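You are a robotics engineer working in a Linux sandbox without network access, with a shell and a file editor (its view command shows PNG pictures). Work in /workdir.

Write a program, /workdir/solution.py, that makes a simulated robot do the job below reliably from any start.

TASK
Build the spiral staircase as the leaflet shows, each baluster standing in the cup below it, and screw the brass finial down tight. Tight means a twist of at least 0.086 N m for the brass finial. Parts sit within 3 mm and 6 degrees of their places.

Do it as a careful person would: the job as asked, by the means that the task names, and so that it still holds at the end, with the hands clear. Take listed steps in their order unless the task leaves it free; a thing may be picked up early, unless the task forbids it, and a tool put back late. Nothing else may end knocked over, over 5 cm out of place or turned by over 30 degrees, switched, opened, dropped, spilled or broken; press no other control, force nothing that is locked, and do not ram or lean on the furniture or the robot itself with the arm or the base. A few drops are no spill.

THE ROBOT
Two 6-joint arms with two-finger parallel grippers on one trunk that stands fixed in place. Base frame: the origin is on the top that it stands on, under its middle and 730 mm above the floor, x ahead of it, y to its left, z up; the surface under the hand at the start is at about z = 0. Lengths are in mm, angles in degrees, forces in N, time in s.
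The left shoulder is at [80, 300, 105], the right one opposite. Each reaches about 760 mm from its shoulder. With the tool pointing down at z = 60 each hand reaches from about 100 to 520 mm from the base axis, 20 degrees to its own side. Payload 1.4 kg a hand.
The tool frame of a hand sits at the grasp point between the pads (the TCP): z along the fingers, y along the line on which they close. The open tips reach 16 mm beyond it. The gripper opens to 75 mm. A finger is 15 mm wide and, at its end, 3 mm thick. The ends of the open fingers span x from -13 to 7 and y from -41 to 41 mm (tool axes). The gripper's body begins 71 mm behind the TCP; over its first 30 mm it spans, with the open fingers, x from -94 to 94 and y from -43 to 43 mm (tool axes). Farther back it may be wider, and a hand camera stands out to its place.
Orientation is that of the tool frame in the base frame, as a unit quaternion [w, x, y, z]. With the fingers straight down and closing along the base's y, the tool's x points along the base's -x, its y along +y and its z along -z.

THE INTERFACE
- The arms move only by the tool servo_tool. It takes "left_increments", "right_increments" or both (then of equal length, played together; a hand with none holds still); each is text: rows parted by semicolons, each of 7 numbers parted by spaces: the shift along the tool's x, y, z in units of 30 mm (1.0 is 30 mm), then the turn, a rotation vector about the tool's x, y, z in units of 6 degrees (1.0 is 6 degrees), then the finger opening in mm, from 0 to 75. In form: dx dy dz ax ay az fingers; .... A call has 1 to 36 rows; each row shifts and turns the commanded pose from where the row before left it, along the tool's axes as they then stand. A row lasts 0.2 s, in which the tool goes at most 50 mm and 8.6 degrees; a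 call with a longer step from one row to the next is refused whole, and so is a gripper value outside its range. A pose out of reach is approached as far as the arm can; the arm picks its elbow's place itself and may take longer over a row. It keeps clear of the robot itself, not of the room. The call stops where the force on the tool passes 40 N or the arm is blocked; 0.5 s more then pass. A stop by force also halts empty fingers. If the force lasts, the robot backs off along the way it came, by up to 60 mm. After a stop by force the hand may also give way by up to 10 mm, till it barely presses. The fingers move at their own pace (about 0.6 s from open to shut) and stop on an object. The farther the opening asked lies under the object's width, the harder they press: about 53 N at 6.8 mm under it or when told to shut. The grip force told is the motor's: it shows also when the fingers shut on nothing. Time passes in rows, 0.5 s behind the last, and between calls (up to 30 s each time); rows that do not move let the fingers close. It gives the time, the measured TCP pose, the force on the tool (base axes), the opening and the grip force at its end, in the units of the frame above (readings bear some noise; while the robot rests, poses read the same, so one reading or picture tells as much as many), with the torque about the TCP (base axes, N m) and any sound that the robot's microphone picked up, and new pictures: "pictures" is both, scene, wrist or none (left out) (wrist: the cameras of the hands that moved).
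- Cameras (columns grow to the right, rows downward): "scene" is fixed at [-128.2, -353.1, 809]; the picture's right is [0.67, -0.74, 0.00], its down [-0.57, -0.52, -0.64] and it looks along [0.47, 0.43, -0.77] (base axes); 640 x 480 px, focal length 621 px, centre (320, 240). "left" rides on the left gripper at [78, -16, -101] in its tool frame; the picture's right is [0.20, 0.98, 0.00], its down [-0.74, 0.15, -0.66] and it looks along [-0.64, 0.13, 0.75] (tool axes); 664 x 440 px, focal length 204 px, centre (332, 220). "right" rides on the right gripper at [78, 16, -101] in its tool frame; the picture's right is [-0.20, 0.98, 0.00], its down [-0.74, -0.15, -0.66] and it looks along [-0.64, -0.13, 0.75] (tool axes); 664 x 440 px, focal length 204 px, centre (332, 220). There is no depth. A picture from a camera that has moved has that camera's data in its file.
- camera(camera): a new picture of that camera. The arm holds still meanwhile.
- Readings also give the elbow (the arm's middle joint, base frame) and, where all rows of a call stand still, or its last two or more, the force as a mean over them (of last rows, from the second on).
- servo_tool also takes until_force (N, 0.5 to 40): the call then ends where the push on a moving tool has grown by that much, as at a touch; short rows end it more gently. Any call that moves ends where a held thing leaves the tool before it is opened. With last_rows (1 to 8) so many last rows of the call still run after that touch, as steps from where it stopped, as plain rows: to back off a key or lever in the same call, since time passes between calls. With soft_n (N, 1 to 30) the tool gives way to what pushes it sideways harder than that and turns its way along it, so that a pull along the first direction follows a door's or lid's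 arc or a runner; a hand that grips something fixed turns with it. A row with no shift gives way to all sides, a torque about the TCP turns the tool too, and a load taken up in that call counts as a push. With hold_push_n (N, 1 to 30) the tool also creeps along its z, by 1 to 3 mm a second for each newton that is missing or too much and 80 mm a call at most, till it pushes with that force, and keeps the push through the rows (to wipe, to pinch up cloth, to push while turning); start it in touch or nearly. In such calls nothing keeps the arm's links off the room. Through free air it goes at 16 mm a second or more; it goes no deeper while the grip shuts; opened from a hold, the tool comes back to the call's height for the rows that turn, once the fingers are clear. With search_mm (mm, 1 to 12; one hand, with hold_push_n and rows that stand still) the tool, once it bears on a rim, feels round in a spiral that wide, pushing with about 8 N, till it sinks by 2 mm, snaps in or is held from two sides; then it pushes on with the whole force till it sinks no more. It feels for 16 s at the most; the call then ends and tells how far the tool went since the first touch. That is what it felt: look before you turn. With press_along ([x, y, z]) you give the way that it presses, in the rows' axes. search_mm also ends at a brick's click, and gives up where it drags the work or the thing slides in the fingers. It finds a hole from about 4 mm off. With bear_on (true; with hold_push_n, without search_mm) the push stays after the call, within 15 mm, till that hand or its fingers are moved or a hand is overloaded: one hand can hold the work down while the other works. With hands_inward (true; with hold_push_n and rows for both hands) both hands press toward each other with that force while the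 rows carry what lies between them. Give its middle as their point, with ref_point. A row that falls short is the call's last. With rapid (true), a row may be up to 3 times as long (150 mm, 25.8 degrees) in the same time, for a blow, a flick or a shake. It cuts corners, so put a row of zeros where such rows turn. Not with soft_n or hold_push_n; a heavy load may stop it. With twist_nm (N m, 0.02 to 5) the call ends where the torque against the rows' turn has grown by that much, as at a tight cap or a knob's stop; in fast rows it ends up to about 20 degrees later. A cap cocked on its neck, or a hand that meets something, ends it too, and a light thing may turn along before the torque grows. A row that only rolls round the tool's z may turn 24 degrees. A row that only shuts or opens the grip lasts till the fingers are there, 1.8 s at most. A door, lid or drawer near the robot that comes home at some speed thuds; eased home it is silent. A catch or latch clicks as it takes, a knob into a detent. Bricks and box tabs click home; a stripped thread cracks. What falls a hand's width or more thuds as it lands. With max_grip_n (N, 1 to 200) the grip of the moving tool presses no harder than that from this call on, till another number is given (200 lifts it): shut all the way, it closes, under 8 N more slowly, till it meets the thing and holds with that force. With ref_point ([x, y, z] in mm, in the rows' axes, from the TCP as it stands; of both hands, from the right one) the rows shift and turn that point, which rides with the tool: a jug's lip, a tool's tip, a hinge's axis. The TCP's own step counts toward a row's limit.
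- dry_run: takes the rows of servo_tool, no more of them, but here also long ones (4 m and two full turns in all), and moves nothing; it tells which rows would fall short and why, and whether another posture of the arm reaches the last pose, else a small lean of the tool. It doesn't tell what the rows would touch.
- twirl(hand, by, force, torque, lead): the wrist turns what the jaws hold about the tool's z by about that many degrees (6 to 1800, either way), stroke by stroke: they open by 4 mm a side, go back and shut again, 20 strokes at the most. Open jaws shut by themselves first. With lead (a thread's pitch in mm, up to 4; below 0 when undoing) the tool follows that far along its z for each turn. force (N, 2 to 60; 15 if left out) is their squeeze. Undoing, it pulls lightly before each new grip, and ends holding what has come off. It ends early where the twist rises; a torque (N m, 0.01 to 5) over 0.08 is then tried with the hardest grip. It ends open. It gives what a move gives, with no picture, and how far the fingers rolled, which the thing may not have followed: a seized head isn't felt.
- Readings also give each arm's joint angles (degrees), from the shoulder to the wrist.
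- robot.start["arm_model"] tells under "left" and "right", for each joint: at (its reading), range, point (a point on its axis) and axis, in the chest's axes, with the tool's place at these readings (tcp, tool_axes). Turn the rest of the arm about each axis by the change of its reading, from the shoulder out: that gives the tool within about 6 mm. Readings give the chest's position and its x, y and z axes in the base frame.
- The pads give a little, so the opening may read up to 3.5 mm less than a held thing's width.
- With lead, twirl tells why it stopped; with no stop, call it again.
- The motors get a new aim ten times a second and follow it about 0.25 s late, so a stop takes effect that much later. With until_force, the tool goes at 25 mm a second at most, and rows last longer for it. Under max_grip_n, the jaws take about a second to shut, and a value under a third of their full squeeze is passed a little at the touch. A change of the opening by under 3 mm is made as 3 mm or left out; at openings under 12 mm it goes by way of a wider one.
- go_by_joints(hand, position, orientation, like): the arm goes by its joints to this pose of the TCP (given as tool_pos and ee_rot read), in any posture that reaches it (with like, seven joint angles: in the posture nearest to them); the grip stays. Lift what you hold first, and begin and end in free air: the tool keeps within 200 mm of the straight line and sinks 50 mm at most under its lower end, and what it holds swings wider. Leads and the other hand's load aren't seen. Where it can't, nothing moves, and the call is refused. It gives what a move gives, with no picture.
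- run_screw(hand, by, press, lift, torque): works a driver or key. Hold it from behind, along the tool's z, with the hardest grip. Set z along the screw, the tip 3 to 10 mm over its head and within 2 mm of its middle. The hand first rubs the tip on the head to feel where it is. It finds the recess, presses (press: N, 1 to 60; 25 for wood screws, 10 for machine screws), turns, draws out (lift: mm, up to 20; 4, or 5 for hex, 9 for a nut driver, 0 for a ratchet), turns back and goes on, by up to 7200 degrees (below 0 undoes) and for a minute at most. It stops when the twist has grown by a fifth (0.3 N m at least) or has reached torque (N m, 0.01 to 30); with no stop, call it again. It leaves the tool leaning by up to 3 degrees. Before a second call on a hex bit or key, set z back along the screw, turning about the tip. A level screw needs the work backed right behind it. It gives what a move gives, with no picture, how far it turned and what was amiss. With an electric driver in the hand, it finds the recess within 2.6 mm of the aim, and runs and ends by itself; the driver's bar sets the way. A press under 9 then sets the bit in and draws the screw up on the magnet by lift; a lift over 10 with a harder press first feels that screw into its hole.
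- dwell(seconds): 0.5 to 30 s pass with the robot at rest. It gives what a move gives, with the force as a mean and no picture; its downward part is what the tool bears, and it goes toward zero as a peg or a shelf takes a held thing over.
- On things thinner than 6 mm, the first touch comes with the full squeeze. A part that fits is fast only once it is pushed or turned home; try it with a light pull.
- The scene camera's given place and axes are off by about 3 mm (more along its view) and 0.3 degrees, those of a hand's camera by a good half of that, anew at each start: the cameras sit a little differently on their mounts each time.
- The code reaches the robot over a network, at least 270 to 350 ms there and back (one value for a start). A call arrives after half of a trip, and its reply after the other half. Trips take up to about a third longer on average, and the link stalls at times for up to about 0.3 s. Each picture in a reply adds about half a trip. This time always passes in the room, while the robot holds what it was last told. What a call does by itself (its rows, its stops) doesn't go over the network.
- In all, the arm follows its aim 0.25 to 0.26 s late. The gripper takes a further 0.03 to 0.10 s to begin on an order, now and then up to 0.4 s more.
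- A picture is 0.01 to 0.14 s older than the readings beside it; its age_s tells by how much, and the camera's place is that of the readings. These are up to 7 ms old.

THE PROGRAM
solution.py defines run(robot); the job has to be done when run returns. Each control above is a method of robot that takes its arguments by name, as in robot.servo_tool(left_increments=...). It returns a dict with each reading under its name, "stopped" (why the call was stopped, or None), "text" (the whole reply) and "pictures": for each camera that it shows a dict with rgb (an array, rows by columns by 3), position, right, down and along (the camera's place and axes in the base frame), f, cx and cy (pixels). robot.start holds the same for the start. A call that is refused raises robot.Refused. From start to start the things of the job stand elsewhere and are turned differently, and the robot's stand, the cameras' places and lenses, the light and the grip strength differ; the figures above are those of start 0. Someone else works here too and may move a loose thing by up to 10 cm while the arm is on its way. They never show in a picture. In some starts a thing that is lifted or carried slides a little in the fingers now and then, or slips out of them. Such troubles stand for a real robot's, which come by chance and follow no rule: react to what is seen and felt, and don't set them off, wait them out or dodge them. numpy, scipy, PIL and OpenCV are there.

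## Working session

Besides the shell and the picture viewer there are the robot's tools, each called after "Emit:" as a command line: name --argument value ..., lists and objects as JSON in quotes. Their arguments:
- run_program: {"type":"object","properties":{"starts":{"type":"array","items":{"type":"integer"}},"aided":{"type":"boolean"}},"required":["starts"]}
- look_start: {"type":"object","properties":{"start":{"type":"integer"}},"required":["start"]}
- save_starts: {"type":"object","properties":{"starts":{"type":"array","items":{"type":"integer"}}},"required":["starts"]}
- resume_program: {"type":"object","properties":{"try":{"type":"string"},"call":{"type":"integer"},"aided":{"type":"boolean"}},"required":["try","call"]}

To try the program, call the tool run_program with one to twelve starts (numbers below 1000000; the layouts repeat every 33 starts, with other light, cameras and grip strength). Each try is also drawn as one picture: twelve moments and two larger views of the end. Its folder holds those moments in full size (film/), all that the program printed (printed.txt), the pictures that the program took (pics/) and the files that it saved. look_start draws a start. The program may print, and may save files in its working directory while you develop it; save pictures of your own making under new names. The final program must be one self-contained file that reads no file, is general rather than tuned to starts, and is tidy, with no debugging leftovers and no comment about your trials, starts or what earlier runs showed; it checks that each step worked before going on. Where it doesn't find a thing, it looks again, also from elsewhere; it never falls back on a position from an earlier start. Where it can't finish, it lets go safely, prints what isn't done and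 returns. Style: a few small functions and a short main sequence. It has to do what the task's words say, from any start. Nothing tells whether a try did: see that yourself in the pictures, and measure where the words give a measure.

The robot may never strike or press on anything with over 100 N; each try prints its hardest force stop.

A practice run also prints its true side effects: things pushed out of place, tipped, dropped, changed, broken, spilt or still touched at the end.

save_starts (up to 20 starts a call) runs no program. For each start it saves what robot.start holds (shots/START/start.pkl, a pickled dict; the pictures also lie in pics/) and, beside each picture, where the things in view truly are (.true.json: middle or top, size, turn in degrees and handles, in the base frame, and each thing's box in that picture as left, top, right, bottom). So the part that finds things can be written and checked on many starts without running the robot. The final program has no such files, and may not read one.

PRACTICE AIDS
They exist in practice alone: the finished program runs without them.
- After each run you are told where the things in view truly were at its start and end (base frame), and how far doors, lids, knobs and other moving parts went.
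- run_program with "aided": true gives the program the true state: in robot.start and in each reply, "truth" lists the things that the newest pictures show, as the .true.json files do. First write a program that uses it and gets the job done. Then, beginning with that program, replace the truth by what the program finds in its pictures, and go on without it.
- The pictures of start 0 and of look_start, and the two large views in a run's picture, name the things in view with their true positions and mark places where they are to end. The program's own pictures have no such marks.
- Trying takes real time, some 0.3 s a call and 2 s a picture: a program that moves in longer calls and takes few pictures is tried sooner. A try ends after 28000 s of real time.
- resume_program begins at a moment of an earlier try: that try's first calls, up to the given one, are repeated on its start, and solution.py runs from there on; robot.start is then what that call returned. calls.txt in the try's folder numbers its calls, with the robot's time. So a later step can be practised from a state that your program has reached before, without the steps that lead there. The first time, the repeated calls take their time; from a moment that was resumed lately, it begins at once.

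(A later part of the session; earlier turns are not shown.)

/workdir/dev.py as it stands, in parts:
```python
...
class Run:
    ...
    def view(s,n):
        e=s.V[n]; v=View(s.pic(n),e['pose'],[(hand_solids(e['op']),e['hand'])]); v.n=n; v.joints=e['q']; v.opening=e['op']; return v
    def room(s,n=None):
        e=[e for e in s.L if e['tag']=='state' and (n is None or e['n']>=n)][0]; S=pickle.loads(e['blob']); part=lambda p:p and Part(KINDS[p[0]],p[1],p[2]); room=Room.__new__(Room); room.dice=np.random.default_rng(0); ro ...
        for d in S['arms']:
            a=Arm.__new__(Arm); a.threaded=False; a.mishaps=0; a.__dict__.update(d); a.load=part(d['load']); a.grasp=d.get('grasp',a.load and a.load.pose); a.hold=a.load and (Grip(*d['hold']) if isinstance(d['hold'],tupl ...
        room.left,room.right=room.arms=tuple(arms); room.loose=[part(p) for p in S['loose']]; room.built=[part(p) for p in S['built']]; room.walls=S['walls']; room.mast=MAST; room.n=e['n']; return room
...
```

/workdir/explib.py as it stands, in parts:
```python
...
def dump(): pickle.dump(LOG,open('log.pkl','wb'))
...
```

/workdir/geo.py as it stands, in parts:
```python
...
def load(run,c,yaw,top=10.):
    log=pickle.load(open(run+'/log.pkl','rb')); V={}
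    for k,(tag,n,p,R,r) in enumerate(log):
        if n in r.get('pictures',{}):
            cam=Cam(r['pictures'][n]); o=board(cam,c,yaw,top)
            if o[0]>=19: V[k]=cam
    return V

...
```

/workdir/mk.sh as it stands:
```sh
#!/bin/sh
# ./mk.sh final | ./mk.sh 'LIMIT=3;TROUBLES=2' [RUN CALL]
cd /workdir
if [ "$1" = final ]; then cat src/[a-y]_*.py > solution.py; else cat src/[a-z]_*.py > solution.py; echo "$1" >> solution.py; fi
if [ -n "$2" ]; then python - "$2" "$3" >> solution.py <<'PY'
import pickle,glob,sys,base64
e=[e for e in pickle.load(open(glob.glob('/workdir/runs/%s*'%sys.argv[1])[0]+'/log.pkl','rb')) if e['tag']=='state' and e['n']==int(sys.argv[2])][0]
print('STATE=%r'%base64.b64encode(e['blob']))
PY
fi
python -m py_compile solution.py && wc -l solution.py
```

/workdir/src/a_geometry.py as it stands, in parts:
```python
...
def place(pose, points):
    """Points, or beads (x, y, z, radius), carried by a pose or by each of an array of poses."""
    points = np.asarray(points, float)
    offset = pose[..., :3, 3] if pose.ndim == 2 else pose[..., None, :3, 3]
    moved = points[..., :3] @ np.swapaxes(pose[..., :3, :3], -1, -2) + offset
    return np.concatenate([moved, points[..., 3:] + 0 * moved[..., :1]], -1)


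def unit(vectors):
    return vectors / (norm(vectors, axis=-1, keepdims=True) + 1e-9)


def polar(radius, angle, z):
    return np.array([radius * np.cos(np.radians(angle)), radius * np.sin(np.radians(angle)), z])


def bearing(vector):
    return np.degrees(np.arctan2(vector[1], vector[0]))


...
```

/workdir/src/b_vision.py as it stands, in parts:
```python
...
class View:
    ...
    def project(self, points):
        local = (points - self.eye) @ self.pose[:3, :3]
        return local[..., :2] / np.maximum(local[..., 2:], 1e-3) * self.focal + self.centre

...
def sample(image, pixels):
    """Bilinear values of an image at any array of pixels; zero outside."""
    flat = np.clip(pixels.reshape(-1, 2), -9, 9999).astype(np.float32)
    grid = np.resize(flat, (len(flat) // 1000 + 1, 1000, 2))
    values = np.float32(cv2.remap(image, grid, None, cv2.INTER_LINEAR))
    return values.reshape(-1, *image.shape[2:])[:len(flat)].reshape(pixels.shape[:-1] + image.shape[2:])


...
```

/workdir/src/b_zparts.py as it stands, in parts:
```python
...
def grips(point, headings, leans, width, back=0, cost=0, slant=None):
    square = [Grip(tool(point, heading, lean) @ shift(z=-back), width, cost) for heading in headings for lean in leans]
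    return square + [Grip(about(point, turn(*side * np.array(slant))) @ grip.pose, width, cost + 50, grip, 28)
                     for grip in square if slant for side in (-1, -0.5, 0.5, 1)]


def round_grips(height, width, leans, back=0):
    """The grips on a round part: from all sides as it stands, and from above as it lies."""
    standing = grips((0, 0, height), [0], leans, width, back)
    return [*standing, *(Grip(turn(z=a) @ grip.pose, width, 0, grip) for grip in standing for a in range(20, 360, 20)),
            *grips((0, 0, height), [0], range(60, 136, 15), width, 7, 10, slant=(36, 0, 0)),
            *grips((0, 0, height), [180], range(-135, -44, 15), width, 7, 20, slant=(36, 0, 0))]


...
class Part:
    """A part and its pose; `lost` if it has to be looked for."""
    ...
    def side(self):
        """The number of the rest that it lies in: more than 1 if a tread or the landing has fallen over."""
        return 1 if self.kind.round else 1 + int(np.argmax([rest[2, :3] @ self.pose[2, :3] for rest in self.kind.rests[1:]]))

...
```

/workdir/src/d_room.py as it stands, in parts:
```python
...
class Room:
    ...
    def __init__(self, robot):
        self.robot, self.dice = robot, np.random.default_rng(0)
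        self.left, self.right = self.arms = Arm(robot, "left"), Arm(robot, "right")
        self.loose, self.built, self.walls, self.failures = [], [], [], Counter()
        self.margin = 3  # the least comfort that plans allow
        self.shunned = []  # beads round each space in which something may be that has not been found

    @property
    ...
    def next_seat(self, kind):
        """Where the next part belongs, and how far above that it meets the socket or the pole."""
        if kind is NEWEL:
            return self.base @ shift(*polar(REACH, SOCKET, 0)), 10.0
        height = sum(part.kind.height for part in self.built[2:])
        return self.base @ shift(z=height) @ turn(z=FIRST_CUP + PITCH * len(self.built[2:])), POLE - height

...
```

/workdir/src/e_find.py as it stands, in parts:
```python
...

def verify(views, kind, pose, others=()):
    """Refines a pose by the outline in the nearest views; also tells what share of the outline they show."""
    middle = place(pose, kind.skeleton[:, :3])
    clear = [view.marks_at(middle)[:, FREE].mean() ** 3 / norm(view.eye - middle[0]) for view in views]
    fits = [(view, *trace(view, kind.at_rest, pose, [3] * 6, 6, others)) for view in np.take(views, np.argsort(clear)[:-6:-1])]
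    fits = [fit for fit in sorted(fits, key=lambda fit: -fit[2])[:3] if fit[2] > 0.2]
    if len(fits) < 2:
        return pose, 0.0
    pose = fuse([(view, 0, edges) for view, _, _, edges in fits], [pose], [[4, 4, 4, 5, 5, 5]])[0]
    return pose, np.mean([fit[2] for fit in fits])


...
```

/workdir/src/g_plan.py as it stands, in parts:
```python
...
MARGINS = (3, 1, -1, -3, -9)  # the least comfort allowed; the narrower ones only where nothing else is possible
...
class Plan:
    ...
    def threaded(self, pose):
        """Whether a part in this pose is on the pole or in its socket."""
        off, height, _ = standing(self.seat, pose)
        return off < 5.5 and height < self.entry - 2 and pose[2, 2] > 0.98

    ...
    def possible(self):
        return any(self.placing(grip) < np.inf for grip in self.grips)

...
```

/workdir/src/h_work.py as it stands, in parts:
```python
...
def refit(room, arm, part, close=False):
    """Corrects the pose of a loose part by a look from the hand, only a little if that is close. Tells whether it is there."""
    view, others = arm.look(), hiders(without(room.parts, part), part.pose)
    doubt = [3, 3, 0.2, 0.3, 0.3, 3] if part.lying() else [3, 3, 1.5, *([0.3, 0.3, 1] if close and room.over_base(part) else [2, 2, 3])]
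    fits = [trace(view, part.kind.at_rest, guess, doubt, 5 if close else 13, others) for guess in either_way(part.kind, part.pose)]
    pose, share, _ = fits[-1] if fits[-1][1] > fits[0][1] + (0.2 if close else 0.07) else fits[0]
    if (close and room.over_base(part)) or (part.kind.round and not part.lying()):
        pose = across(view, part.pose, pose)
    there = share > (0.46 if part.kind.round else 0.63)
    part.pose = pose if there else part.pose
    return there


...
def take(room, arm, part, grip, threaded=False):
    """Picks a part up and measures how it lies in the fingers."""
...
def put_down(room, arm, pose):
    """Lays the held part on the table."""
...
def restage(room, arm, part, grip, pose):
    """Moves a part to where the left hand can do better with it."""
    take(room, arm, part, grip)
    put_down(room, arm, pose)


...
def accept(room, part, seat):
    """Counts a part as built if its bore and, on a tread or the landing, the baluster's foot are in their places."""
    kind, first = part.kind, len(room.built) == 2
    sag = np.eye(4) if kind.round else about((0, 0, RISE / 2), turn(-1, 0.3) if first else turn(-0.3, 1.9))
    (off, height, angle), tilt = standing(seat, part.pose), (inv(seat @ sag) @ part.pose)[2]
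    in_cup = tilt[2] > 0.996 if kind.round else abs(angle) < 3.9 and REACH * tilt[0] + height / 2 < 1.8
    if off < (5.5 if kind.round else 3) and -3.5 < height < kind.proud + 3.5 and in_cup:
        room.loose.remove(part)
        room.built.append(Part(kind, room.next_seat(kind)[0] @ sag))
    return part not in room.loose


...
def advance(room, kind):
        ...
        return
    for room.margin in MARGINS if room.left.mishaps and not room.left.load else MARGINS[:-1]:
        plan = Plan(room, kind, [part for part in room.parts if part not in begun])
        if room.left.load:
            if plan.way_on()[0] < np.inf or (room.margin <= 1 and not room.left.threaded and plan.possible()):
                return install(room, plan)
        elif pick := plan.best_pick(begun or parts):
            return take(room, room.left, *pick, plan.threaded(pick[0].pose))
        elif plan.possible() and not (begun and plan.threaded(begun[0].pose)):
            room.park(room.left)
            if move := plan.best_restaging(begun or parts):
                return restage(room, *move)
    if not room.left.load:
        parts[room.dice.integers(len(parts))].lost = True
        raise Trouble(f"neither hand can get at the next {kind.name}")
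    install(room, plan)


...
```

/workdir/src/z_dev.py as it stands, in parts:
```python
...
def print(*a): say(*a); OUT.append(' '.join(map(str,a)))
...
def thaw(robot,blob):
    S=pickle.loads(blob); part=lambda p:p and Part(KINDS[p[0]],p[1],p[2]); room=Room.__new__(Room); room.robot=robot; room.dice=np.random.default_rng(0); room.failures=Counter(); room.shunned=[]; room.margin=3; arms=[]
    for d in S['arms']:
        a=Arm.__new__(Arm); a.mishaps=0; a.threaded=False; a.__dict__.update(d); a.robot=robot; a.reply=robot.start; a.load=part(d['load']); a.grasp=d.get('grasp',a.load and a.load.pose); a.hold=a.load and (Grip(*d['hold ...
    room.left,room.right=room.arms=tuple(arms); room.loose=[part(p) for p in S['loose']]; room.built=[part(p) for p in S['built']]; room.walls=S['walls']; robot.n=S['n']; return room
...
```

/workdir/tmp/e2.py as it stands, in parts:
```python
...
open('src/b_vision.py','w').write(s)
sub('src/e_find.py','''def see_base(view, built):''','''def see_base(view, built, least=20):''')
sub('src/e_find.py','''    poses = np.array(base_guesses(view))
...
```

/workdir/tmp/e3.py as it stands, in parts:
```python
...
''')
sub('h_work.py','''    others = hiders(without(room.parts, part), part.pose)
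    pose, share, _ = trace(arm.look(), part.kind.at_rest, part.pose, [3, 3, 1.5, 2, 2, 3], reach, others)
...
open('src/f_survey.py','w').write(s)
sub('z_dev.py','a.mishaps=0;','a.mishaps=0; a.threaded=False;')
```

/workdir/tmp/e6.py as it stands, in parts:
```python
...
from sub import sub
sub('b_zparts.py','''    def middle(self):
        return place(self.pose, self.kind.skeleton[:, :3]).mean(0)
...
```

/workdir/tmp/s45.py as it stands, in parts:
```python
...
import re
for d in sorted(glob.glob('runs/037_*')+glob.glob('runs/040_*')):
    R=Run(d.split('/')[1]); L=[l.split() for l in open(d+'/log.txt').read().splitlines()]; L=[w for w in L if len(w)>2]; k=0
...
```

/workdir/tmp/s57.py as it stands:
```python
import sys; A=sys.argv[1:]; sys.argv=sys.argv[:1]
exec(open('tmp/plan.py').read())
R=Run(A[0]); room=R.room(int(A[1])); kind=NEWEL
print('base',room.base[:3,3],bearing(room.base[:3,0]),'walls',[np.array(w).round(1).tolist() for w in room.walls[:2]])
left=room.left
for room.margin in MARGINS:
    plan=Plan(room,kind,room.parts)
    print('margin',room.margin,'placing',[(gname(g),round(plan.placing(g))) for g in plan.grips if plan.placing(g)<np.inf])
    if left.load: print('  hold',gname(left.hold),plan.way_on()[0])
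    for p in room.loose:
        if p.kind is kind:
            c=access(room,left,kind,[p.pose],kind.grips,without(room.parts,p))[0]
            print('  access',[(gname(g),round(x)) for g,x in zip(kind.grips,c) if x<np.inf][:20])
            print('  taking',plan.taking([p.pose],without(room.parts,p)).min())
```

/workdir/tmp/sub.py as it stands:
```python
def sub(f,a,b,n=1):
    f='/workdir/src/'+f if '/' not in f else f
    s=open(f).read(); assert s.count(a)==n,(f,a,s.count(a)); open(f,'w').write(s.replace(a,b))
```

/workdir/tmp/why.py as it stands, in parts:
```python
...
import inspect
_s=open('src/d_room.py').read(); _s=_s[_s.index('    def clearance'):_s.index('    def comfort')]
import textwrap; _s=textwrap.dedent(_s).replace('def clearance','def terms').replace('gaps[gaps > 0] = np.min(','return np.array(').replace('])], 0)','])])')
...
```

View /workdir/tmp/a.png

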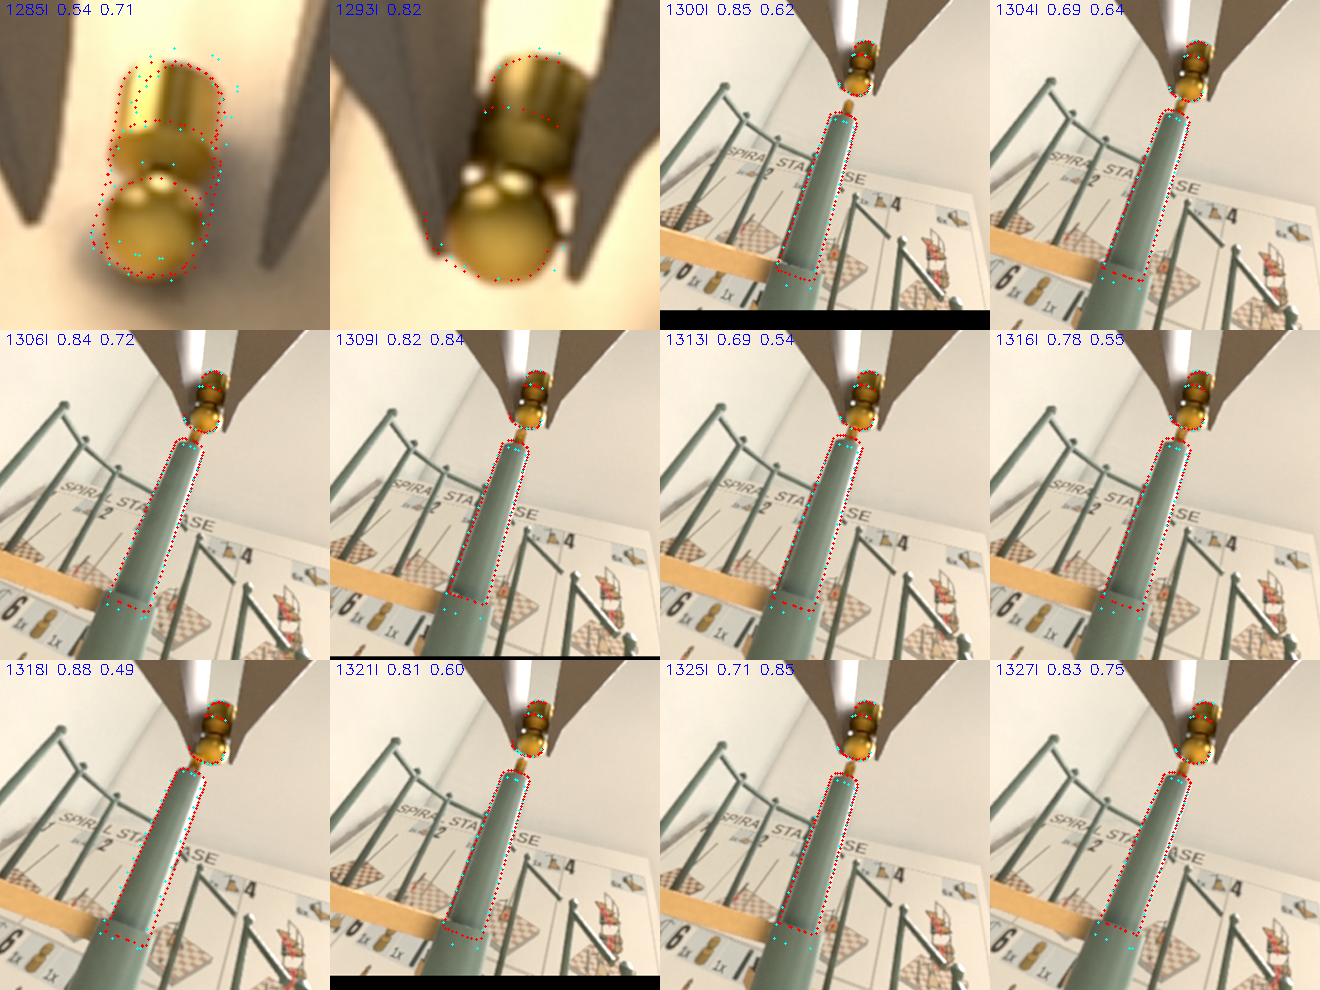

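```bash
cd /workdir && export OMP_NUM_THREADS=1 && cat > tmp/s58.py <<'EOF'
exec(open('dev.py').read())
import os
def stripes(view,pose):
    toward=bearing(place(inv(pose),view.eye))
    points=np.array([[polar(7.8,toward+a,z) for a in range(-48,49,12)] for z in np.linspace(2,10,6)])
    grey=np.log(sample(view.rgb,view.project(place(pose,points.reshape(-1,3))))[:,:2].sum(-1)+30).reshape(6,-1)
    return np.log((abs(np.diff(grey,axis=1)).mean()+.01)/(abs(np.diff(grey,axis=0)).mean()+.01))
D=[]
for d in sorted(glob.glob('runs/04[0124]_*')+glob.glob('runs/037_*')):
    R=Run(os.path.basename(d)); by={}
    for e in R.T:
        if e['kind']=='finial': by.setdefault(e['n'],[]).append(e)
    rows=[]
    for n,E in by.items():
        if len(E)==2 and abs(E[0]['prior'][2,2])<.5 and E[0]['prior'][:3,2]@E[1]['prior'][:3,2]<-.9 and max(e['share'] for e in E)>.4:
            try: v=R.view(n)
            except Exception as x: continue
            v.pose=E[0]['vpose']; t=[t for t in R.V[n]['truth'] if 'finial' in t['name']]
            if not t: continue
            rows.append(dict(run=os.path.basename(d),n=n,fits=[e['fit'] for e in E],sh=[e['share'] for e in E],st=[stripes(v,e['fit']) for e in E],c=tuple(t[0]['centre']),dist=norm(v.eye-E[0]['fit'][:3,3]),vpose=v.pose))
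    D+=rows
pickle.dump(D,open('tmp/fin.pkl','wb'))
G={}
for r in D: G.setdefault((r['run'],tuple(np.round(np.array(r['c'][:2])/8))),[]).append(r)
for k,rows in G.items():
    ax=rows[-1]['fits'][int(np.argmax(rows[-1]['sh']))][:3,2]; out=[]
    for r in rows:
        i=int(r['fits'][1][:3,2]@ax>0); out.append('%+.2f/%+.1f'%(r['sh'][i]-r['sh'][1-i],r['st'][i]-r['st'][1-i]))
    print(k[0].replace('start',''),*out)
EOF
timeout 550 python tmp/s58.py | cut -c1-210
```

```text
037_11 +0.45/+1.4 +0.21/+0.0 +0.13/+0.7 +0.33/+0.3 +0.03/+2.1
037_12 +0.22/+1.9 +0.11/+1.1 +0.00/+1.5 +0.25/+2.0 +0.13/+0.8 +0.24/+0.8 +0.18/+0.6 +0.27/+0.5
037_13 +0.17/+0.6 +0.25/+0.7 +0.12/+0.8 +0.43/+0.6 +0.10/+1.1 +0.29/+1.7 +0.05/+0.6 +0.14/+0.5 +0.23/-0.4
037_15 -0.13/+2.1 +0.31/+2.1 +0.25/+1.3 +0.28/+2.0 +0.25/+1.9 +0.32/+2.2 +0.11/+2.4
037_16 +0.34/+0.6 +0.35/+0.1 +0.11/+1.5 +0.29/+1.6 +0.33/+1.5 +0.25/+1.8 +0.38/+0.9
037_16 +0.22/+1.9 +0.19/+1.2 +0.22/+1.1 +0.07/+1.0
037_17 +0.38/+0.8 +0.18/+2.3 +0.11/+2.1 +0.02/-0.3 +0.01/-0.8 +0.21/+0.6 +0.34/+0.7
037_17 +0.35/+1.8 +0.07/+1.9 +0.09/+2.5 +0.09/+0.7
037_19 +0.28/+0.5 +0.10/-1.3 +0.06/-0.3 -0.10/+1.7 -0.12/+0.8 +0.08/+1.1 +0.24/+1.2 +0.42/+1.6
037_20 +0.27/+2.2 +0.39/+1.8 +0.25/+2.5 +0.25/+1.2 +0.12/+1.4
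037_20 +0.28/+1.3 +0.34/+0.4
037_21 +0.24/+0.4 +0.22/+1.1 +0.11/+1.5 +0.35/-0.9 -0.12/-0.5 +0.13/+0.1 +0.12/-0.1 -0.07/-0.4 +0.22/+1.3 +0.09/+1.9 +0.29/+0.8
037_21 +0.04/+1.7 +0.15/+2.3 +0.19/+1.2
037_5 +0.01/-0.7 +0.29/-0.1 -0.11/-0.4 +0.16/+0.4 +0.40/+1.4
037_6 +0.12/+1.9 +0.15/+2.5 -0.11/+1.1 +0.02/+1.9
037_8 +0.06/+2.1 -0.15/+1.1 +0.05/+1.1 +0.18/+1.5 +0.05/+1.2
040_0 +0.01/+0.6 +0.07/-0.8 +0.19/-0.6 -0.09/-0.7 -0.01/-0.4 +0.11/+0.3 +0.25/-0.0 +0.22/-0.9
040_1 +0.08/+0.7 +0.12/+0.2 +0.31/+0.6 +0.21/+0.1
040_11 -0.37/-1.5 -0.14/-0.0 -0.19/-0.2 +0.04/-1.8 -0.10/-1.0 -0.23/-1.1 -0.23/-1.0 -0.24/-0.6 +0.24/-1.4
040_11 +0.12/-0.0 +0.09/+0.0
040_11 +0.11/+0.5 +0.01/+0.5
040_11 +0.50/+0.7 +0.35/+0.9 +0.32/-0.1
040_14 +0.14/+0.5 +0.02/+1.0 +0.40/+0.6 +0.06/+1.7 +0.00/+1.8 +0.58/+1.1 +0.37/+1.2 +0.22/-0.7
040_14 +0.40/+1.2 +0.34/+1.3 +0.37/+1.5 +0.11/-0.1
040_2 +0.10/+1.4 +0.16/-0.2 -0.08/+1.5 +0.46/+0.4 +0.15/+2.0 +0.18/+1.3 +0.33/+1.3 +0.12/+0.6
040_21 -0.36/-0.2 -0.25/-1.1 -0.10/-1.5 -0.28/+1.2 -0.23/+0.7 -0.10/-0.2 +0.05/-0.2 +0.04/+0.3
040_21 +0.16/+0.8 +0.14/+1.6 +0.23/+1.9 +0.22/+2.0
040_4 -0.03/-1.3 -0.24/-1.3 -0.26/-1.0 -0.14/+1.0 -0.21/-0.7 -0.21/+0.1 +0.01/+0.1
040_4 +0.19/+0.3 +0.24/+1.5 +0.16/+1.6 +0.31/+0.6
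040_5 -0.12/+0.4 +0.07/-0.7 +0.03/-0.1
040_5 +0.07/+2.5 +0.12/+1.6 +0.25/+1.6 +0.22/+0.5
040_6 -0.01/+2.2 +0.26/+1.8 +0.22/+2.0 +0.26/+1.1 +0.22/+0.8
040_7 +0.41/+1.2 -0.06/+1.7 +0.09/+1.5 +0.08/+2.3 +0.01/+2.1 +0.08/+2.4 +0.16/+2.6
040_7 +0.08/+1.9 +0.12/+1.4 +0.29/+1.2 +0.27/-0.5
040_8 +0.08/+1.7 -0.04/+1.6 +0.15/+0.6 +0.24/+0.9 +0.24/+0.9
040_9 +0.35/+0.8 +0.26/+2.0 +0.24/+1.4 +0.28/+0.6 +0.19/+1.3 +0.19/+1.2 +0.25/+1.3 +0.10/-0.6
041_0 -0.36/-1.7 -0.40/+0.3 -0.30/-0.4 -0.09/+0.4 +0.03/+0.5
041_1 +0.25/-0.4 -0.12/-1.3 -0.06/+0.4 -0.01/-0.6 -0.13/+0.8 +0.31/-0.2 -0.17/-0.4 -0.16/-0.3 -0.13/+0.2 +0.17/-0.0
041_1 +0.39/+0.6 +0.16/+0.5 +0.12/-0.3
041_22 +0.19/+2.4 -0.05/+2.5 +0.30/+0.4 +0.17/+2.6 +0.01/+0.1 +0.13/+1.9 +0.30/+0.8
041_23 +0.32/-0.6 +0.32/+0.4 +0.53/+0.1 +0.22/+0.0 +0.01/-1.2 +0.23/+1.6 +0.29/+0.4
041_26 +0.30/+2.2 +0.12/+1.9 +0.37/+2.1 +0.45/+1.9 +0.20/+1.1 +0.16/+1.9 +0.21/+1.7 +0.35/+0.4
041_27 +0.20/+1.7 +0.14/+1.6 +0.25/+0.3 +0.01/+0.9 +0.35/+0.3 +0.25/+1.0 +0.19/+2.0 +0.18/+1.0 +0.27/+1.5
041_27 +0.20/+1.3 +0.37/+1.8 +0.34/+1.4 +0.20/-0.6
041_28 +0.02/+2.3 +0.12/+0.7 -0.40/-0.0 +0.04/+0.6 +0.24/+1.3 +0.17/+0.8 +0.16/+0.9 +0.38/-0.7
041_29 +0.30/+0.8 +0.12/+2.5 +0.09/+2.4 +0.20/-0.1 +0.21/+0.6 +0.22/+1.1 +0.17/+1.3 +0.11/+1.3
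041_30 +0.42/+1.4 +0.35/+0.8 +0.30/+2.0 +0.35/+1.4 +0.22/+0.9
041_31 -0.35/-2.4 +0.08/-2.3 +0.11/-2.2 +0.10/-1.9 +0.11/-1.7 -0.03/-2.1 -0.09/-2.7 +0.00/-2.3
041_31 +0.20/+1.4 +0.33/+1.7 +0.15/+1.9 +0.19/+0.5
041_32 +0.05/+1.4 -0.11/+0.5 +0.25/+0.1 +0.22/+0.1 +0.04/+1.5
041_6 +0.08/+0.5 +0.18/+2.4 +0.12/+1.8 +0.12/+2.1 +0.30/+1.3
041_6 +0.11/-1.4 -0.36/-1.7 -0.28/-2.5 +0.03/-1.2
042_0 +0.26/+1.1 +0.31/+0.2 +0.42/-0.3 +0.37/-0.2 -0.03/+1.1 +0.15/-0.4 +0.41/-0.8 +0.22/-0.2
042_10 -0.02/+1.9 -0.07/+1.7 +0.24/+0.8 +0.06/+1.7 +0.04/+2.0 +0.20/+1.5 +0.22/+1.2 +0.31/+1.1
042_10 +0.14/+0.2 +0.38/+0.1 +0.13/+0.5 +0.17/+0.3
042_12 +0.33/+2.0 -0.03/+1.0 -0.08/+1.5 +0.26/+2.2 +0.23/+0.6 +0.28/+1.3 +0.32/+1.1 +0.07/+0.5
042_13 +0.23/+0.6 -0.05/-0.1 +0.05/-0.2 -0.09/-0.5 +0.24/+1.5 +0.20/+1.7 +0.32/+0.6 +0.15/+0.1
042_15 +0.18/+2.0 +0.32/+0.1 +0.25/+0.2 +0.25/+0.2 +0.19/+0.5 +0.18/+1.1
042_16 +0.28/+0.4 +0.32/+1.6 +0.09/+1.4 +0.33/+1.2 +0.06/-0.1 -0.05/+0.2 +0.14/-1.1
042_16 +0.16/+0.0 +0.15/+1.8 +0.24/+1.7 +0.35/+0.8
042_17 +0.33/+1.6 +0.06/+2.2 +0.00/+2.3 -0.08/-0.5 +0.11/+0.4 +0.06/+1.5 +0.26/+1.5 +0.34/+0.8
042_17 +0.42/+1.2 +0.36/+1.0
042_17 +0.22/+1.3 +0.43/+1.1 +0.30/+1.4 +0.03/-0.9
042_18 -0.15/+2.5 +0.30/+1.7 -0.02/+1.5 +0.26/+1.2 +0.36/+2.3 +0.21/+2.2 +0.25/+1.7
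042_18 +0.19/+0.9 +0.20/+1.6 +0.37/+1.6 +0.29/+0.5
042_3 +0.18/-0.4 -0.03/+0.7 +0.17/+2.6 +0.22/+1.0 +0.52/+0.1 +0.38/+0.3 +0.20/+0.3 +0.27/-1.1
042_30 +0.40/+1.6 +0.37/+1.0 +0.31/+2.1 +0.28/+0.7 +0.29/+1.5
042_32 +0.13/+2.4 +0.10/+0.3 +0.17/+0.1 +0.16/+0.0 +0.28/+1.0 +0.44/+0.9 +0.12/-0.8
042_8 +0.17/+0.1 -0.09/+0.5 -0.15/+0.1 +0.32/+1.8 +0.32/+1.1 +0.37/+1.3 +0.30/+0.5
042_8 +0.29/+1.8 +0.44/+0.8 +0.20/+0.5
044_35 +0.10/+1.7 -0.07/+0.0 +0.09/+1.6 +0.23/+2.1 +0.43/+1.3
044_37 +0.25/+1.8 +0.27/+0.8 -0.05/+0.6 -0.01/-0.8 +0.18/+1.9 +0.28/+1.1 +0.20/+0.0
044_38 +0.19/+2.4 -0.17/+0.8 +0.16/+1.3 +0.46/+1.3 +0.19/+2.0 +0.31/+1.9
044_38 +0.11/+1.2 +0.14/+0.7 +0.39/+1.6
044_40 +0.33/+1.2 +0.24/+2.0 -0.05/+2.2 +0.31/+2.0 -0.07/+1.5 -0.27/+1.2 +0.17/+1.9 +0.21/+1.9 -0.21/+1.7 -0.06/+1.1 +0.21/+2.0 +0.02/+2.4 +0.05/+2.1 +0.01/+2.0
044_40 +0.00/+1.3 +0.14/+0.3 +0.25/-0.7
044_42 +0.38/+1.3 +0.08/-0.3 +0.07/+1.9 -0.09/+1.0 +0.18/+1.5 +0.21/+1.6 +0.11/-0.3
044_44 +0.40/+0.7 +0.20/+0.3 +0.23/+0.8 +0.23/+0.6 +0.46/+0.6 +0.14/+1.1 +0.23/-0.2
044_47 -0.18/+2.6 +0.12/+1.1 -0.03/+1.9 +0.01/+0.1 +0.48/+1.3 +0.36/+1.2 +0.31/-0.4
044_47 +0.28/+1.2 +0.31/+0.8 +0.32/+1.0 +0.35/+0.8
044_52 +0.26/-1.2 +0.32/+1.8 +0.41/-0.1 -0.15/+1.3 +0.22/+0.2 +0.17/-1.3
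044_52 +0.03/+1.6 +0.22/+1.1 +0.17/+1.6 +0.17/-0.4
044_53 +0.26/+2.0 +0.39/+1.6 +0.21/+0.7 +0.34/+2.1 +0.33/+1.2 +0.22/+1.4 +0.23/+0.5
044_54 +0.47/+1.3 +0.19/+0.6 +0.15/+2.2 +0.14/+1.8 +0.05/+0.9 +0.10/+1.4 +0.24/+0.6
044_54 -0.02/+1.5 -0.17/+0.2 +0.43/+1.5 +0.38/+2.0 +0.44/+1.8 +0.42/+2.2 -0.08/+1.8 +0.06/+2.3 +0.17/+2.3
044_54 +0.30/+1.7 +0.20/+1.4 +0.28/+1.0 +0.46/+0.9
044_57 +0.04/+2.0 -0.24/+1.8 +0.06/+0.1 +0.03/-0.0 +0.04/+0.2 -0.07/+2.1 -0.09/+2.4 +0.21/+0.7 +0.33/+0.2 +0.33/-1.0
```

```bash
cd /workdir && export OMP_NUM_THREADS=1 && cat > tmp/s59.py <<'EOF'
exec(open('dev.py').read())
D=pickle.load(open('tmp/fin.pkl','rb')); G={}
for r in D: G.setdefault((r['run'],tuple(np.round(np.array(r['c'][:2])/8))),[]).append(r)
X=[]
for k,rows in G.items():
    ax=rows[-1]['fits'][0][:3,2]; d=[]
    for r in rows:
        i=int(r['fits'][1][:3,2]@ax>0); sight=unit(r['fits'][i][:3,3]-r['vpose'][:3,3])@r['fits'][i][:3,2]
        d.append((r['sh'][i]-r['sh'][1-i],r['st'][i]-r['st'][1-i],r['dist'],sight))
    d=np.array(d); s=np.sign((d[:,0]+.15*d[:,1]).sum()); d[:,[0,1,3]]*=s; X+=list(d)
X=np.array(X)
for lo,hi in ((0,125),(125,150),(150,175),(175,230),(230,999)):
    Y=X[(X[:,2]>=lo)&(X[:,2]<hi)]
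    print(lo,hi,len(Y),'stripes mean %.1f'%Y[:,1].mean(),*('w%.2f: %d %d %d |'%(w,*[((Y[:,0]+w*Y[:,1])<-t).sum() for t in (0,.07,.2)]) for w in (0,.1,.15,.2,.3)))
for lo,hi in ((-1,-.5),(-.5,-.2),(-.2,.2),(.2,.5),(.5,1)):
    Y=X[(X[:,3]>=lo)&(X[:,3]<hi)]; print(lo,hi,len(Y),Y[:,:2].mean(0),Y[:,:2].std(0))
EOF
python tmp/s59.py
```

```text
0 125 0 stripes mean nan w0.00: 0 0 0 | w0.10: 0 0 0 | w0.15: 0 0 0 | w0.20: 0 0 0 | w0.30: 0 0 0 |
125 150 75 stripes mean 0.5 w0.00: 7 3 1 | w0.10: 6 3 0 | w0.15: 8 4 0 | w0.20: 9 5 0 | w0.30: 10 8 2 |
150 175 100 stripes mean 1.2 w0.00: 8 4 0 | w0.10: 4 1 0 | w0.15: 4 1 0 | w0.20: 4 1 0 | w0.30: 4 1 0 |
175 230 94 stripes mean 1.2 w0.00: 10 6 3 | w0.10: 3 2 1 | w0.15: 2 2 1 | w0.20: 2 1 1 | w0.30: 2 1 1 |
230 999 250 stripes mean 1.0 w0.00: 43 26 3 | w0.10: 27 12 2 | w0.15: 24 15 2 | w0.20: 23 17 4 | w0.30: 28 22 10 |
-1 -0.5 81 [0.07 1.22] [0.15 1.06]
-0.5 -0.2 65 [0.13 1.24] [0.17 0.79]
-0.2 0.2 117 [0.24 1.13] [0.14 0.71]
0.2 0.5 144 [0.25 0.93] [0.12 0.82]
0.5 1 112 [0.12 0.65] [0.13 0.9 ]/workdir/tmp/s59.py:14: RuntimeWarning: Mean of empty slice.
  print(lo,hi,len(Y),'stripes mean %.1f'%Y[:,1].mean(),*('w%.2f: %d %d %d |'%(w,*[((Y[:,0]+w*Y[:,1])<-t).sum() for t in (0,.07,.2)]) for w in (0,.1,.15,.2,.3)))
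numpy/_core/_methods.py:144: RuntimeWarning: invalid value encountered in scalar divide
  ret = ret.dtype.type(ret / rcount)
```

```bash
cd /workdir && export OMP_NUM_THREADS=1 && cat > tmp/e1.py <<'EOF'
exec(open('/workdir/tmp/sub.py').read())
sub('e_find.py','''def verify(views''','''def stripes(view, pose):
    """How plainly lengthwise stripes show where the finial's foot would be. Its ball has none."""
    toward = bearing(place(inv(pose), view.eye))
    points = [[polar(7.8, toward + angle, z) for angle in range(-48, 49, 12)] for z in np.linspace(2, 10, 6)]
    grey = np.log(sample(view.rgb, view.project(place(pose, points)))[..., :2].sum(-1) + 30)
    along, round_ = (abs(np.diff(grey, axis=axis)).mean() + 0.01 for axis in (0, 1))
    return np.log(round_ / along)


def verify(views''')
sub('h_work.py','''    pose, share, _ = fits[-1] if fits[-1][1] > fits[0][1] + (0.2 if close else 0.07) else fits[0]
''','''    scores = [share + 0.12 * stripes(view, pose) for pose, share, _ in fits]
    pose, share, _ = fits[-1] if scores[-1] > scores[0] + (0.2 if close else 0.07) else fits[0]
''')
sub('d_room.py','''        self.margin = 3  # the least comfort that plans allow
''','''        self.margin = 3  # the least comfort that plans allow
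        self.restaged = 0  # how often the next part has been moved to another place
''')
sub('h_work.py','''    take(room, arm, part, grip)
    put_down(room, arm, pose)
''','''    room.restaged += part.side() == 1
    take(room, arm, part, grip)
    put_down(room, arm, pose)
''')
sub('h_work.py','''        room.built.append(Part(kind, room.next_seat(kind)[0] @ sag))
''','''        room.built.append(Part(kind, room.next_seat(kind)[0] @ sag))
        room.restaged = 0
''')
sub('h_work.py','''        elif plan.possible() and not (begun and plan.threaded(begun[0].pose)):
''','''        elif room.margin <= MARGINS[min(room.restaged, 3)] and plan.possible() and not (begun and plan.threaded(begun[0].pose)):
''')
sub('z_dev.py','room.margin=3;','room.margin=3; room.restaged=0;')
EOF
python tmp/e1.py; grep -n "room.margin=3\|room.margin *=" dev.py | cut -c1-50; sed -i 's/room.dice=np.random.default_rng(0);/room.dice=np.random.default_rng(0); room.restaged=0;/' dev.py; python tmp/s57.py 044_start58 319 | cut -c1-250; python tmp/s57.py 044_start58 152 | grep placing | cut -c1-250
```

```text
52:        e=[e for e in s.L if e['tag']=='state' 
base [358.31 324.13  14.  ] 179.8229976186356 walls [[[0.0, -1.0, 0.0, 646.0]], [[-0.9, 0.0, 0.4, 493.5], [0.0, -1.0, 0.0, 116.0], [0.0, 0.0, 1.0, -275.0]]]
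margin 3 placing [('0/30', 2), ('0/40', 2), ('0/20', 2), ('b0/60', 22)]
  access [('b0/90', 28), ('~b0/90', 78), ('~b0/90', 78), ('~b-180/-90', 88)]
  taking inf
margin 1 placing [('0/30', 2), ('0/40', 2), ('0/20', 2), ('b0/60', 22)]
  access [('b0/60', 50), ('b0/75', 42), ('b0/90', 28), ('b0/105', 46), ('~b0/60', 100), ('~b0/60', 100), ('~b0/75', 92), ('~b0/75', 92), ('~b0/90', 78), ('~b0/90', 78), ('~b0/105', 96), ('~b0/105', 96), ('~b0/120', 107), ('b-180/-75', 56), ('b-180/-6
  taking 71.12654447277335
margin -1 placing [('0/30', 2), ('0/40', 2), ('0/20', 2), ('b0/60', 22)]
  access [('b0/60', 50), ('b0/75', 42), ('b0/90', 28), ('b0/105', 46), ('~b0/60', 100), ('~b0/60', 100), ('~b0/75', 92), ('~b0/75', 92), ('~b0/90', 78), ('~b0/90', 78), ('~b0/105', 96), ('~b0/105', 96), ('~b0/120', 107), ('b-180/-90', 90), ('b-180/-7
  taking 71.12654447277335
margin -3 placing [('0/30', 2), ('0/40', 2), ('0/20', 2), ('b0/60', 22)]
  access [('b0/60', 50), ('b0/75', 42), ('b0/90', 28), ('b0/105', 46), ('~b0/60', 100), ('~b0/60', 100), ('~b0/75', 92), ('~b0/75', 92), ('~b0/90', 78), ('~b0/90', 78), ('~b0/105', 96), ('~b0/105', 96), ('~b0/120', 107), ('b-180/-90', 90), ('b-180/-7
  taking 71.12654447277335
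margin -9 placing [('0/30', 2), ('0/40', 2), ('0/20', 2), ('b0/60', 22)]
  access [('b0/60', 50), ('b0/75', 42), ('b0/90', 28), ('b0/105', 46), ('b0/120', 154), ('~b0/60', 100), ('~b0/60', 100), ('~b0/75', 92), ('~b0/75', 92), ('~b0/90', 78), ('~b0/90', 78), ('~b0/105', 96), ('~b0/105', 96), ('~b0/120', 107), ('~b0/135', 
  taking 71.12654447277335
margin 3 placing [('0/30', 2), ('0/40', 2), ('0/20', 2), ('b0/60', 22)]
margin 1 placing [('0/30', 2), ('0/40', 2), ('0/20', 2), ('b0/60', 22)]
margin -1 placing [('0/30', 2), ('0/40', 2), ('0/20', 2), ('b0/60', 22)]
margin -3 placing [('0/30', 2), ('0/40', 2), ('0/20', 2), ('b0/60', 22)]
margin -9 placing [('0/30', 2), ('0/40', 2), ('0/20', 2), ('b0/60', 22)]
```

```bash
cd /workdir && export OMP_NUM_THREADS=1 && cat > tmp/e1.py <<'EOF'
exec(open('/workdir/tmp/sub.py').read())
sub('b_zparts.py','''    standing = grips((0, 0, height), [0], leans, width, back)
''','''    standing, tips_on_table = grips((0, 0, height), [0], leans, width, back), 15.3 - width / 2
''')
sub('b_zparts.py','range(60, 136, 15), width, 7, 10,','range(60, 136, 15), width, tips_on_table, 10,')
sub('b_zparts.py','range(-135, -44, 15), width, 7, 20,','range(-135, -44, 15), width, tips_on_table, 20,')
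EOF
python tmp/e1.py;  python tmp/s57.py 044_start58 319 | head -4| cut -c1-250; python tmp/s57.py 044_start35 176 | head -4| cut -c1-250; ./mk.sh 'LIMIT=1;TROUBLES=6' 044_start58 292; grep -n "^292\|^ *292" runs/044_start58/calls.txt | cut -c1-150
```

```text
base [358.31 324.13  14.  ] 179.8229976186356 walls [[[0.0, -1.0, 0.0, 646.0]], [[-0.9, 0.0, 0.4, 493.5], [0.0, -1.0, 0.0, 116.0], [0.0, 0.0, 1.0, -275.0]]]
margin 3 placing [('0/30', 2), ('0/40', 2), ('0/20', 2), ('b0/60', 16)]
  access [('b0/60', 21), ('b0/75', 18), ('b0/90', 16), ('b0/105', 19), ('~b0/60', 71), ('~b0/60', 71), ('~b0/75', 68), ('~b0/75', 68), ('~b0/90', 66), ('~b0/90', 66), ('~b0/105', 69), ('~b0/105', 69), ('~b0/105', 69), ('~b0/120', 72), ('b-180/-75', 2
  taking 37.02268059838957
base [360.07 418.59  14.  ] -82.88842718930984 walls [[[0.0, -1.0, 0.0, 750.0]], [[-0.9, 0.0, 0.4, 478.1], [0.0, -1.0, 0.0, 247.0], [0.0, 0.0, 1.0, -275.0]]]
margin 3 placing [('0/40', 0), ('0/20', 29), ('b0/60', 16)]
  access [('b0/60', 26), ('b0/75', 19), ('b0/90', 16), ('b0/105', 19), ('~b0/90', 78), ('~b0/105', 70), ('~b0/105', 70), ('~b0/105', 72), ('~b-180/-120', 82), ('~b-180/-105', 80), ('~b-180/-90', 76)]
  taking 41.98683860304497
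2136 solution.py
292:292 893.6 s camera
```

Emit:
resume_program --try "044_start58" --call 292 --aided true

```text
start 58: the program ran to its end; ended at 1009 s after 38 calls; force stops 0; side effects: none; picture: runs/045_start58/film.png
truly, at the start (base frame, mm): tiled stair base middle [357.0, 325.0, 109.0], turned 180.0 degrees; stair tread middle [155.0, 149.0, 35.0], turned -163.0 degrees; stair tread middle [270.0, 71.0, 42.0], turned -90.0 degrees; stair tread middle [362.0, 168.0, 42.0], turned -90.0 degrees; stair tread middle [149.0, 386.0, 35.0], turned -162.0 degrees; stair tread middle [454.0, 168.0, 42.0], turned -90.0 degrees; stair tread middle [530.0, 18.0, 35.0], turned 101.0 degrees; stair tread middle [294.0, 582.0, 35.0], turned 164.0 degrees; stair landing middle [456.0, 517.0, 33.0], turned -121.0 degrees; pole sleeve middle [242.0, 320.0, 33.0], turned -90.0 degrees; newel post middle [242.0, 270.0, 39.0], turned -90.0 degrees; brass finial middle [340.0, 76.0, 14.0], turned -4.0 degrees; crested ridge middle [445.0, -290.0, 21.0], turned -90.0 degrees; cactus house footing middle [320.0, -290.0, 56.0], turned -90.0 degrees; door gable middle [435.0, -454.0, 74.0], turned 0.0 degrees; glazed side panel middle [433.0, -94.0, 45.0], turned -90.0 degrees
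truly, at the end (base frame, mm): tiled stair base middle [357.0, 325.0, 109.0], turned 180.0 degrees; stair tread middle [155.0, 149.0, 35.0], turned -163.0 degrees; stair tread middle [270.0, 71.0, 42.0], turned -90.0 degrees; stair tread middle [362.0, 168.0, 42.0], turned -90.0 degrees; stair tread middle [149.0, 386.0, 35.0], turned -162.0 degrees; stair tread middle [454.0, 168.0, 42.0], turned -90.0 degrees; stair tread middle [530.0, 18.0, 35.0], turned 101.0 degrees; stair tread middle [294.0, 582.0, 35.0], turned 164.0 degrees; stair landing middle [456.0, 517.0, 33.0], turned -121.0 degrees; pole sleeve middle [242.0, 320.0, 33.0], turned -90.0 degrees; newel post middle [377.0, 383.0, 48.0], turned 169.0 degrees; brass finial middle [340.0, 76.0, 14.0], turned -4.0 degrees; blue cactus planter middle [243.0, -431.0, 17.0], turned -87.0 degrees; potting bench middle [312.0, -475.0, 22.0], turned -90.0 degrees; cactus house footing middle [320.0, -290.0, 56.0], turned -90.0 degrees; staircase leaflet middle [629.0, 336.0, 133.0], turned -89.0 degrees
built 1 real 86 troubles 0 []
```

```bash
cd /workdir && cut -c1-150 runs/045_start58/log.txt; ./mk.sh 'LIMIT=1;TROUBLES=6' 044_start58 165
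```

```text
 292   894 STEP 1 newel post cpu 1 mem 102
 292   894 take  left newel@[269. 193.   4.] b0/60 False
 296   901    refit True newel [250.4 164.8   4.3] y134 T[250 162   9] y146 t90 lag[ 0.2  1.1 -0.6] Ln0.92
 298   906    refit True newel [250.9 161.9   4.2] y59 T[250 162   9] y146 t90 lag[-0.1 -0.4  0.1] Ln0.75
 300   910    refit True newel [250.8 160.9   4.2] y61 T[250 162   9] y146 t90 lag[-0.8 -0.1 -0.5] Ln0.78
 308   937    took hand[ 2.2  0.  -1.3][-0.5 -0.4  0.1] w7.0 Ln0.98
 308   937 STEP 1 newel post cpu 2 mem 187
 308   937 thread   130.0
 313   960 touch_down   130.0
 314   960    sight [ 1.7  0.2 19.3] a130.0 hand[ 2.2 -0.3 -1.5][-1.  -0.4  0.2] w7.0 lag[-1.   0.3 -1.1] Ln1.00 Lb0.85 base [358.7 324.3] T[357 325 1
 318   974    sight [-20.   -5.9   1.4] a130.2 hand[ 2.2 -0.3 -1.5][-1.  -0.1  0.1] w7.0 lag[2.4 1.1 5.7] Ln1.00 Lb0.90 base [358.9 322.3] T[357 325 1
 321   983    sight [-0.6  1.8 20.5] a130.2 hand[ 4.2 -0.1 -2. ][-1.1  0.   0.2] w7.0 lag[ 0.4  0.  -0.3] Ln1.00 Lb0.82 base [358.5 324. ] T[357 325 1
 325   994    sight [ 0.7 -0.4 15.5] a130.1 hand[ 4.2 -0.1 -2. ][-1.1  0.1  0.1] w6.8 lag[-0.7 -0.4  0.4] Ln1.00 Lb0.79 base [358.3 323. ] T[357 325 1
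 327  1002    sight [0.1 0.1 1.6] a130.0 hand[ 3.2 -0.2 -1. ][-1.1  0.7  0.1] w6.8 lag[ 0.  -1.   1.3] Ln1.00 Lb0.97 base [357.9 322.7] T[357 325 109]
 330  1008    accept True [ 0.   0.  -1.2] [ -0.5   0.1 129.9] newel [377.8 380.6  48.1] y-50 T[376 383  48] y169 t0 Ln0.89 Lb1.00
 330  1008 STEP 2 tread cpu 4 mem 190
2136 solution.py
```

Emit:
resume_program --try "044_start58" --call 165 --aided true

```text
start 58: the program ran to its end; ended at 557 s after 19 calls; force stops 0; side effects: none; picture: runs/046_start58/film.png
truly, at the start (base frame, mm): tiled stair base middle [357.0, 325.0, 109.0], turned 180.0 degrees; stair tread middle [155.0, 149.0, 35.0], turned -163.0 degrees; stair tread middle [270.0, 71.0, 42.0], turned -90.0 degrees; stair tread middle [362.0, 168.0, 42.0], turned -90.0 degrees; stair tread middle [149.0, 386.0, 35.0], turned -162.0 degrees; stair tread middle [454.0, 168.0, 42.0], turned -90.0 degrees; stair tread middle [530.0, 18.0, 35.0], turned 101.0 degrees; stair tread middle [294.0, 582.0, 35.0], turned 164.0 degrees; stair landing middle [456.0, 517.0, 33.0], turned -121.0 degrees; pole sleeve middle [242.0, 320.0, 33.0], turned -90.0 degrees; newel post middle [242.0, 270.0, 39.0], turned -90.0 degrees; brass finial middle [340.0, 76.0, 14.0], turned -4.0 degrees; crested ridge middle [445.0, -290.0, 21.0], turned -90.0 degrees; cactus house footing middle [320.0, -290.0, 56.0], turned -90.0 degrees; door gable middle [435.0, -454.0, 74.0], turned 0.0 degrees; glazed side panel middle [433.0, -94.0, 45.0], turned -90.0 degrees
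truly, at the end (base frame, mm): tiled stair base middle [357.0, 325.0, 109.0], turned 180.0 degrees; stair tread middle [155.0, 149.0, 35.0], turned -163.0 degrees; stair tread middle [362.0, 168.0, 42.0], turned -90.0 degrees; stair tread middle [149.0, 386.0, 35.0], turned -162.0 degrees; stair tread middle [454.0, 168.0, 42.0], turned -90.0 degrees; stair tread middle [530.0, 18.0, 35.0], turned 101.0 degrees; stair tread middle [294.0, 582.0, 35.0], turned 164.0 degrees; stair landing middle [456.0, 517.0, 33.0], turned -121.0 degrees; pole sleeve middle [242.0, 320.0, 33.0], turned -90.0 degrees; newel post middle [377.0, 383.0, 48.0], turned -136.0 degrees; brass finial middle [340.0, 76.0, 14.0], turned -4.0 degrees; staircase leaflet middle [629.0, 336.0, 133.0], turned -89.0 degrees; blue cactus planter middle [243.0, -431.0, 17.0], turned -87.0 degrees; potting bench middle [312.0, -475.0, 22.0], turned -90.0 degrees; cactus house footing middle [320.0, -290.0, 56.0], turned -90.0 degrees; door gable middle [435.0, -454.0, 74.0], turned 0.0 degrees
built 1 real 42 troubles 0 []
```

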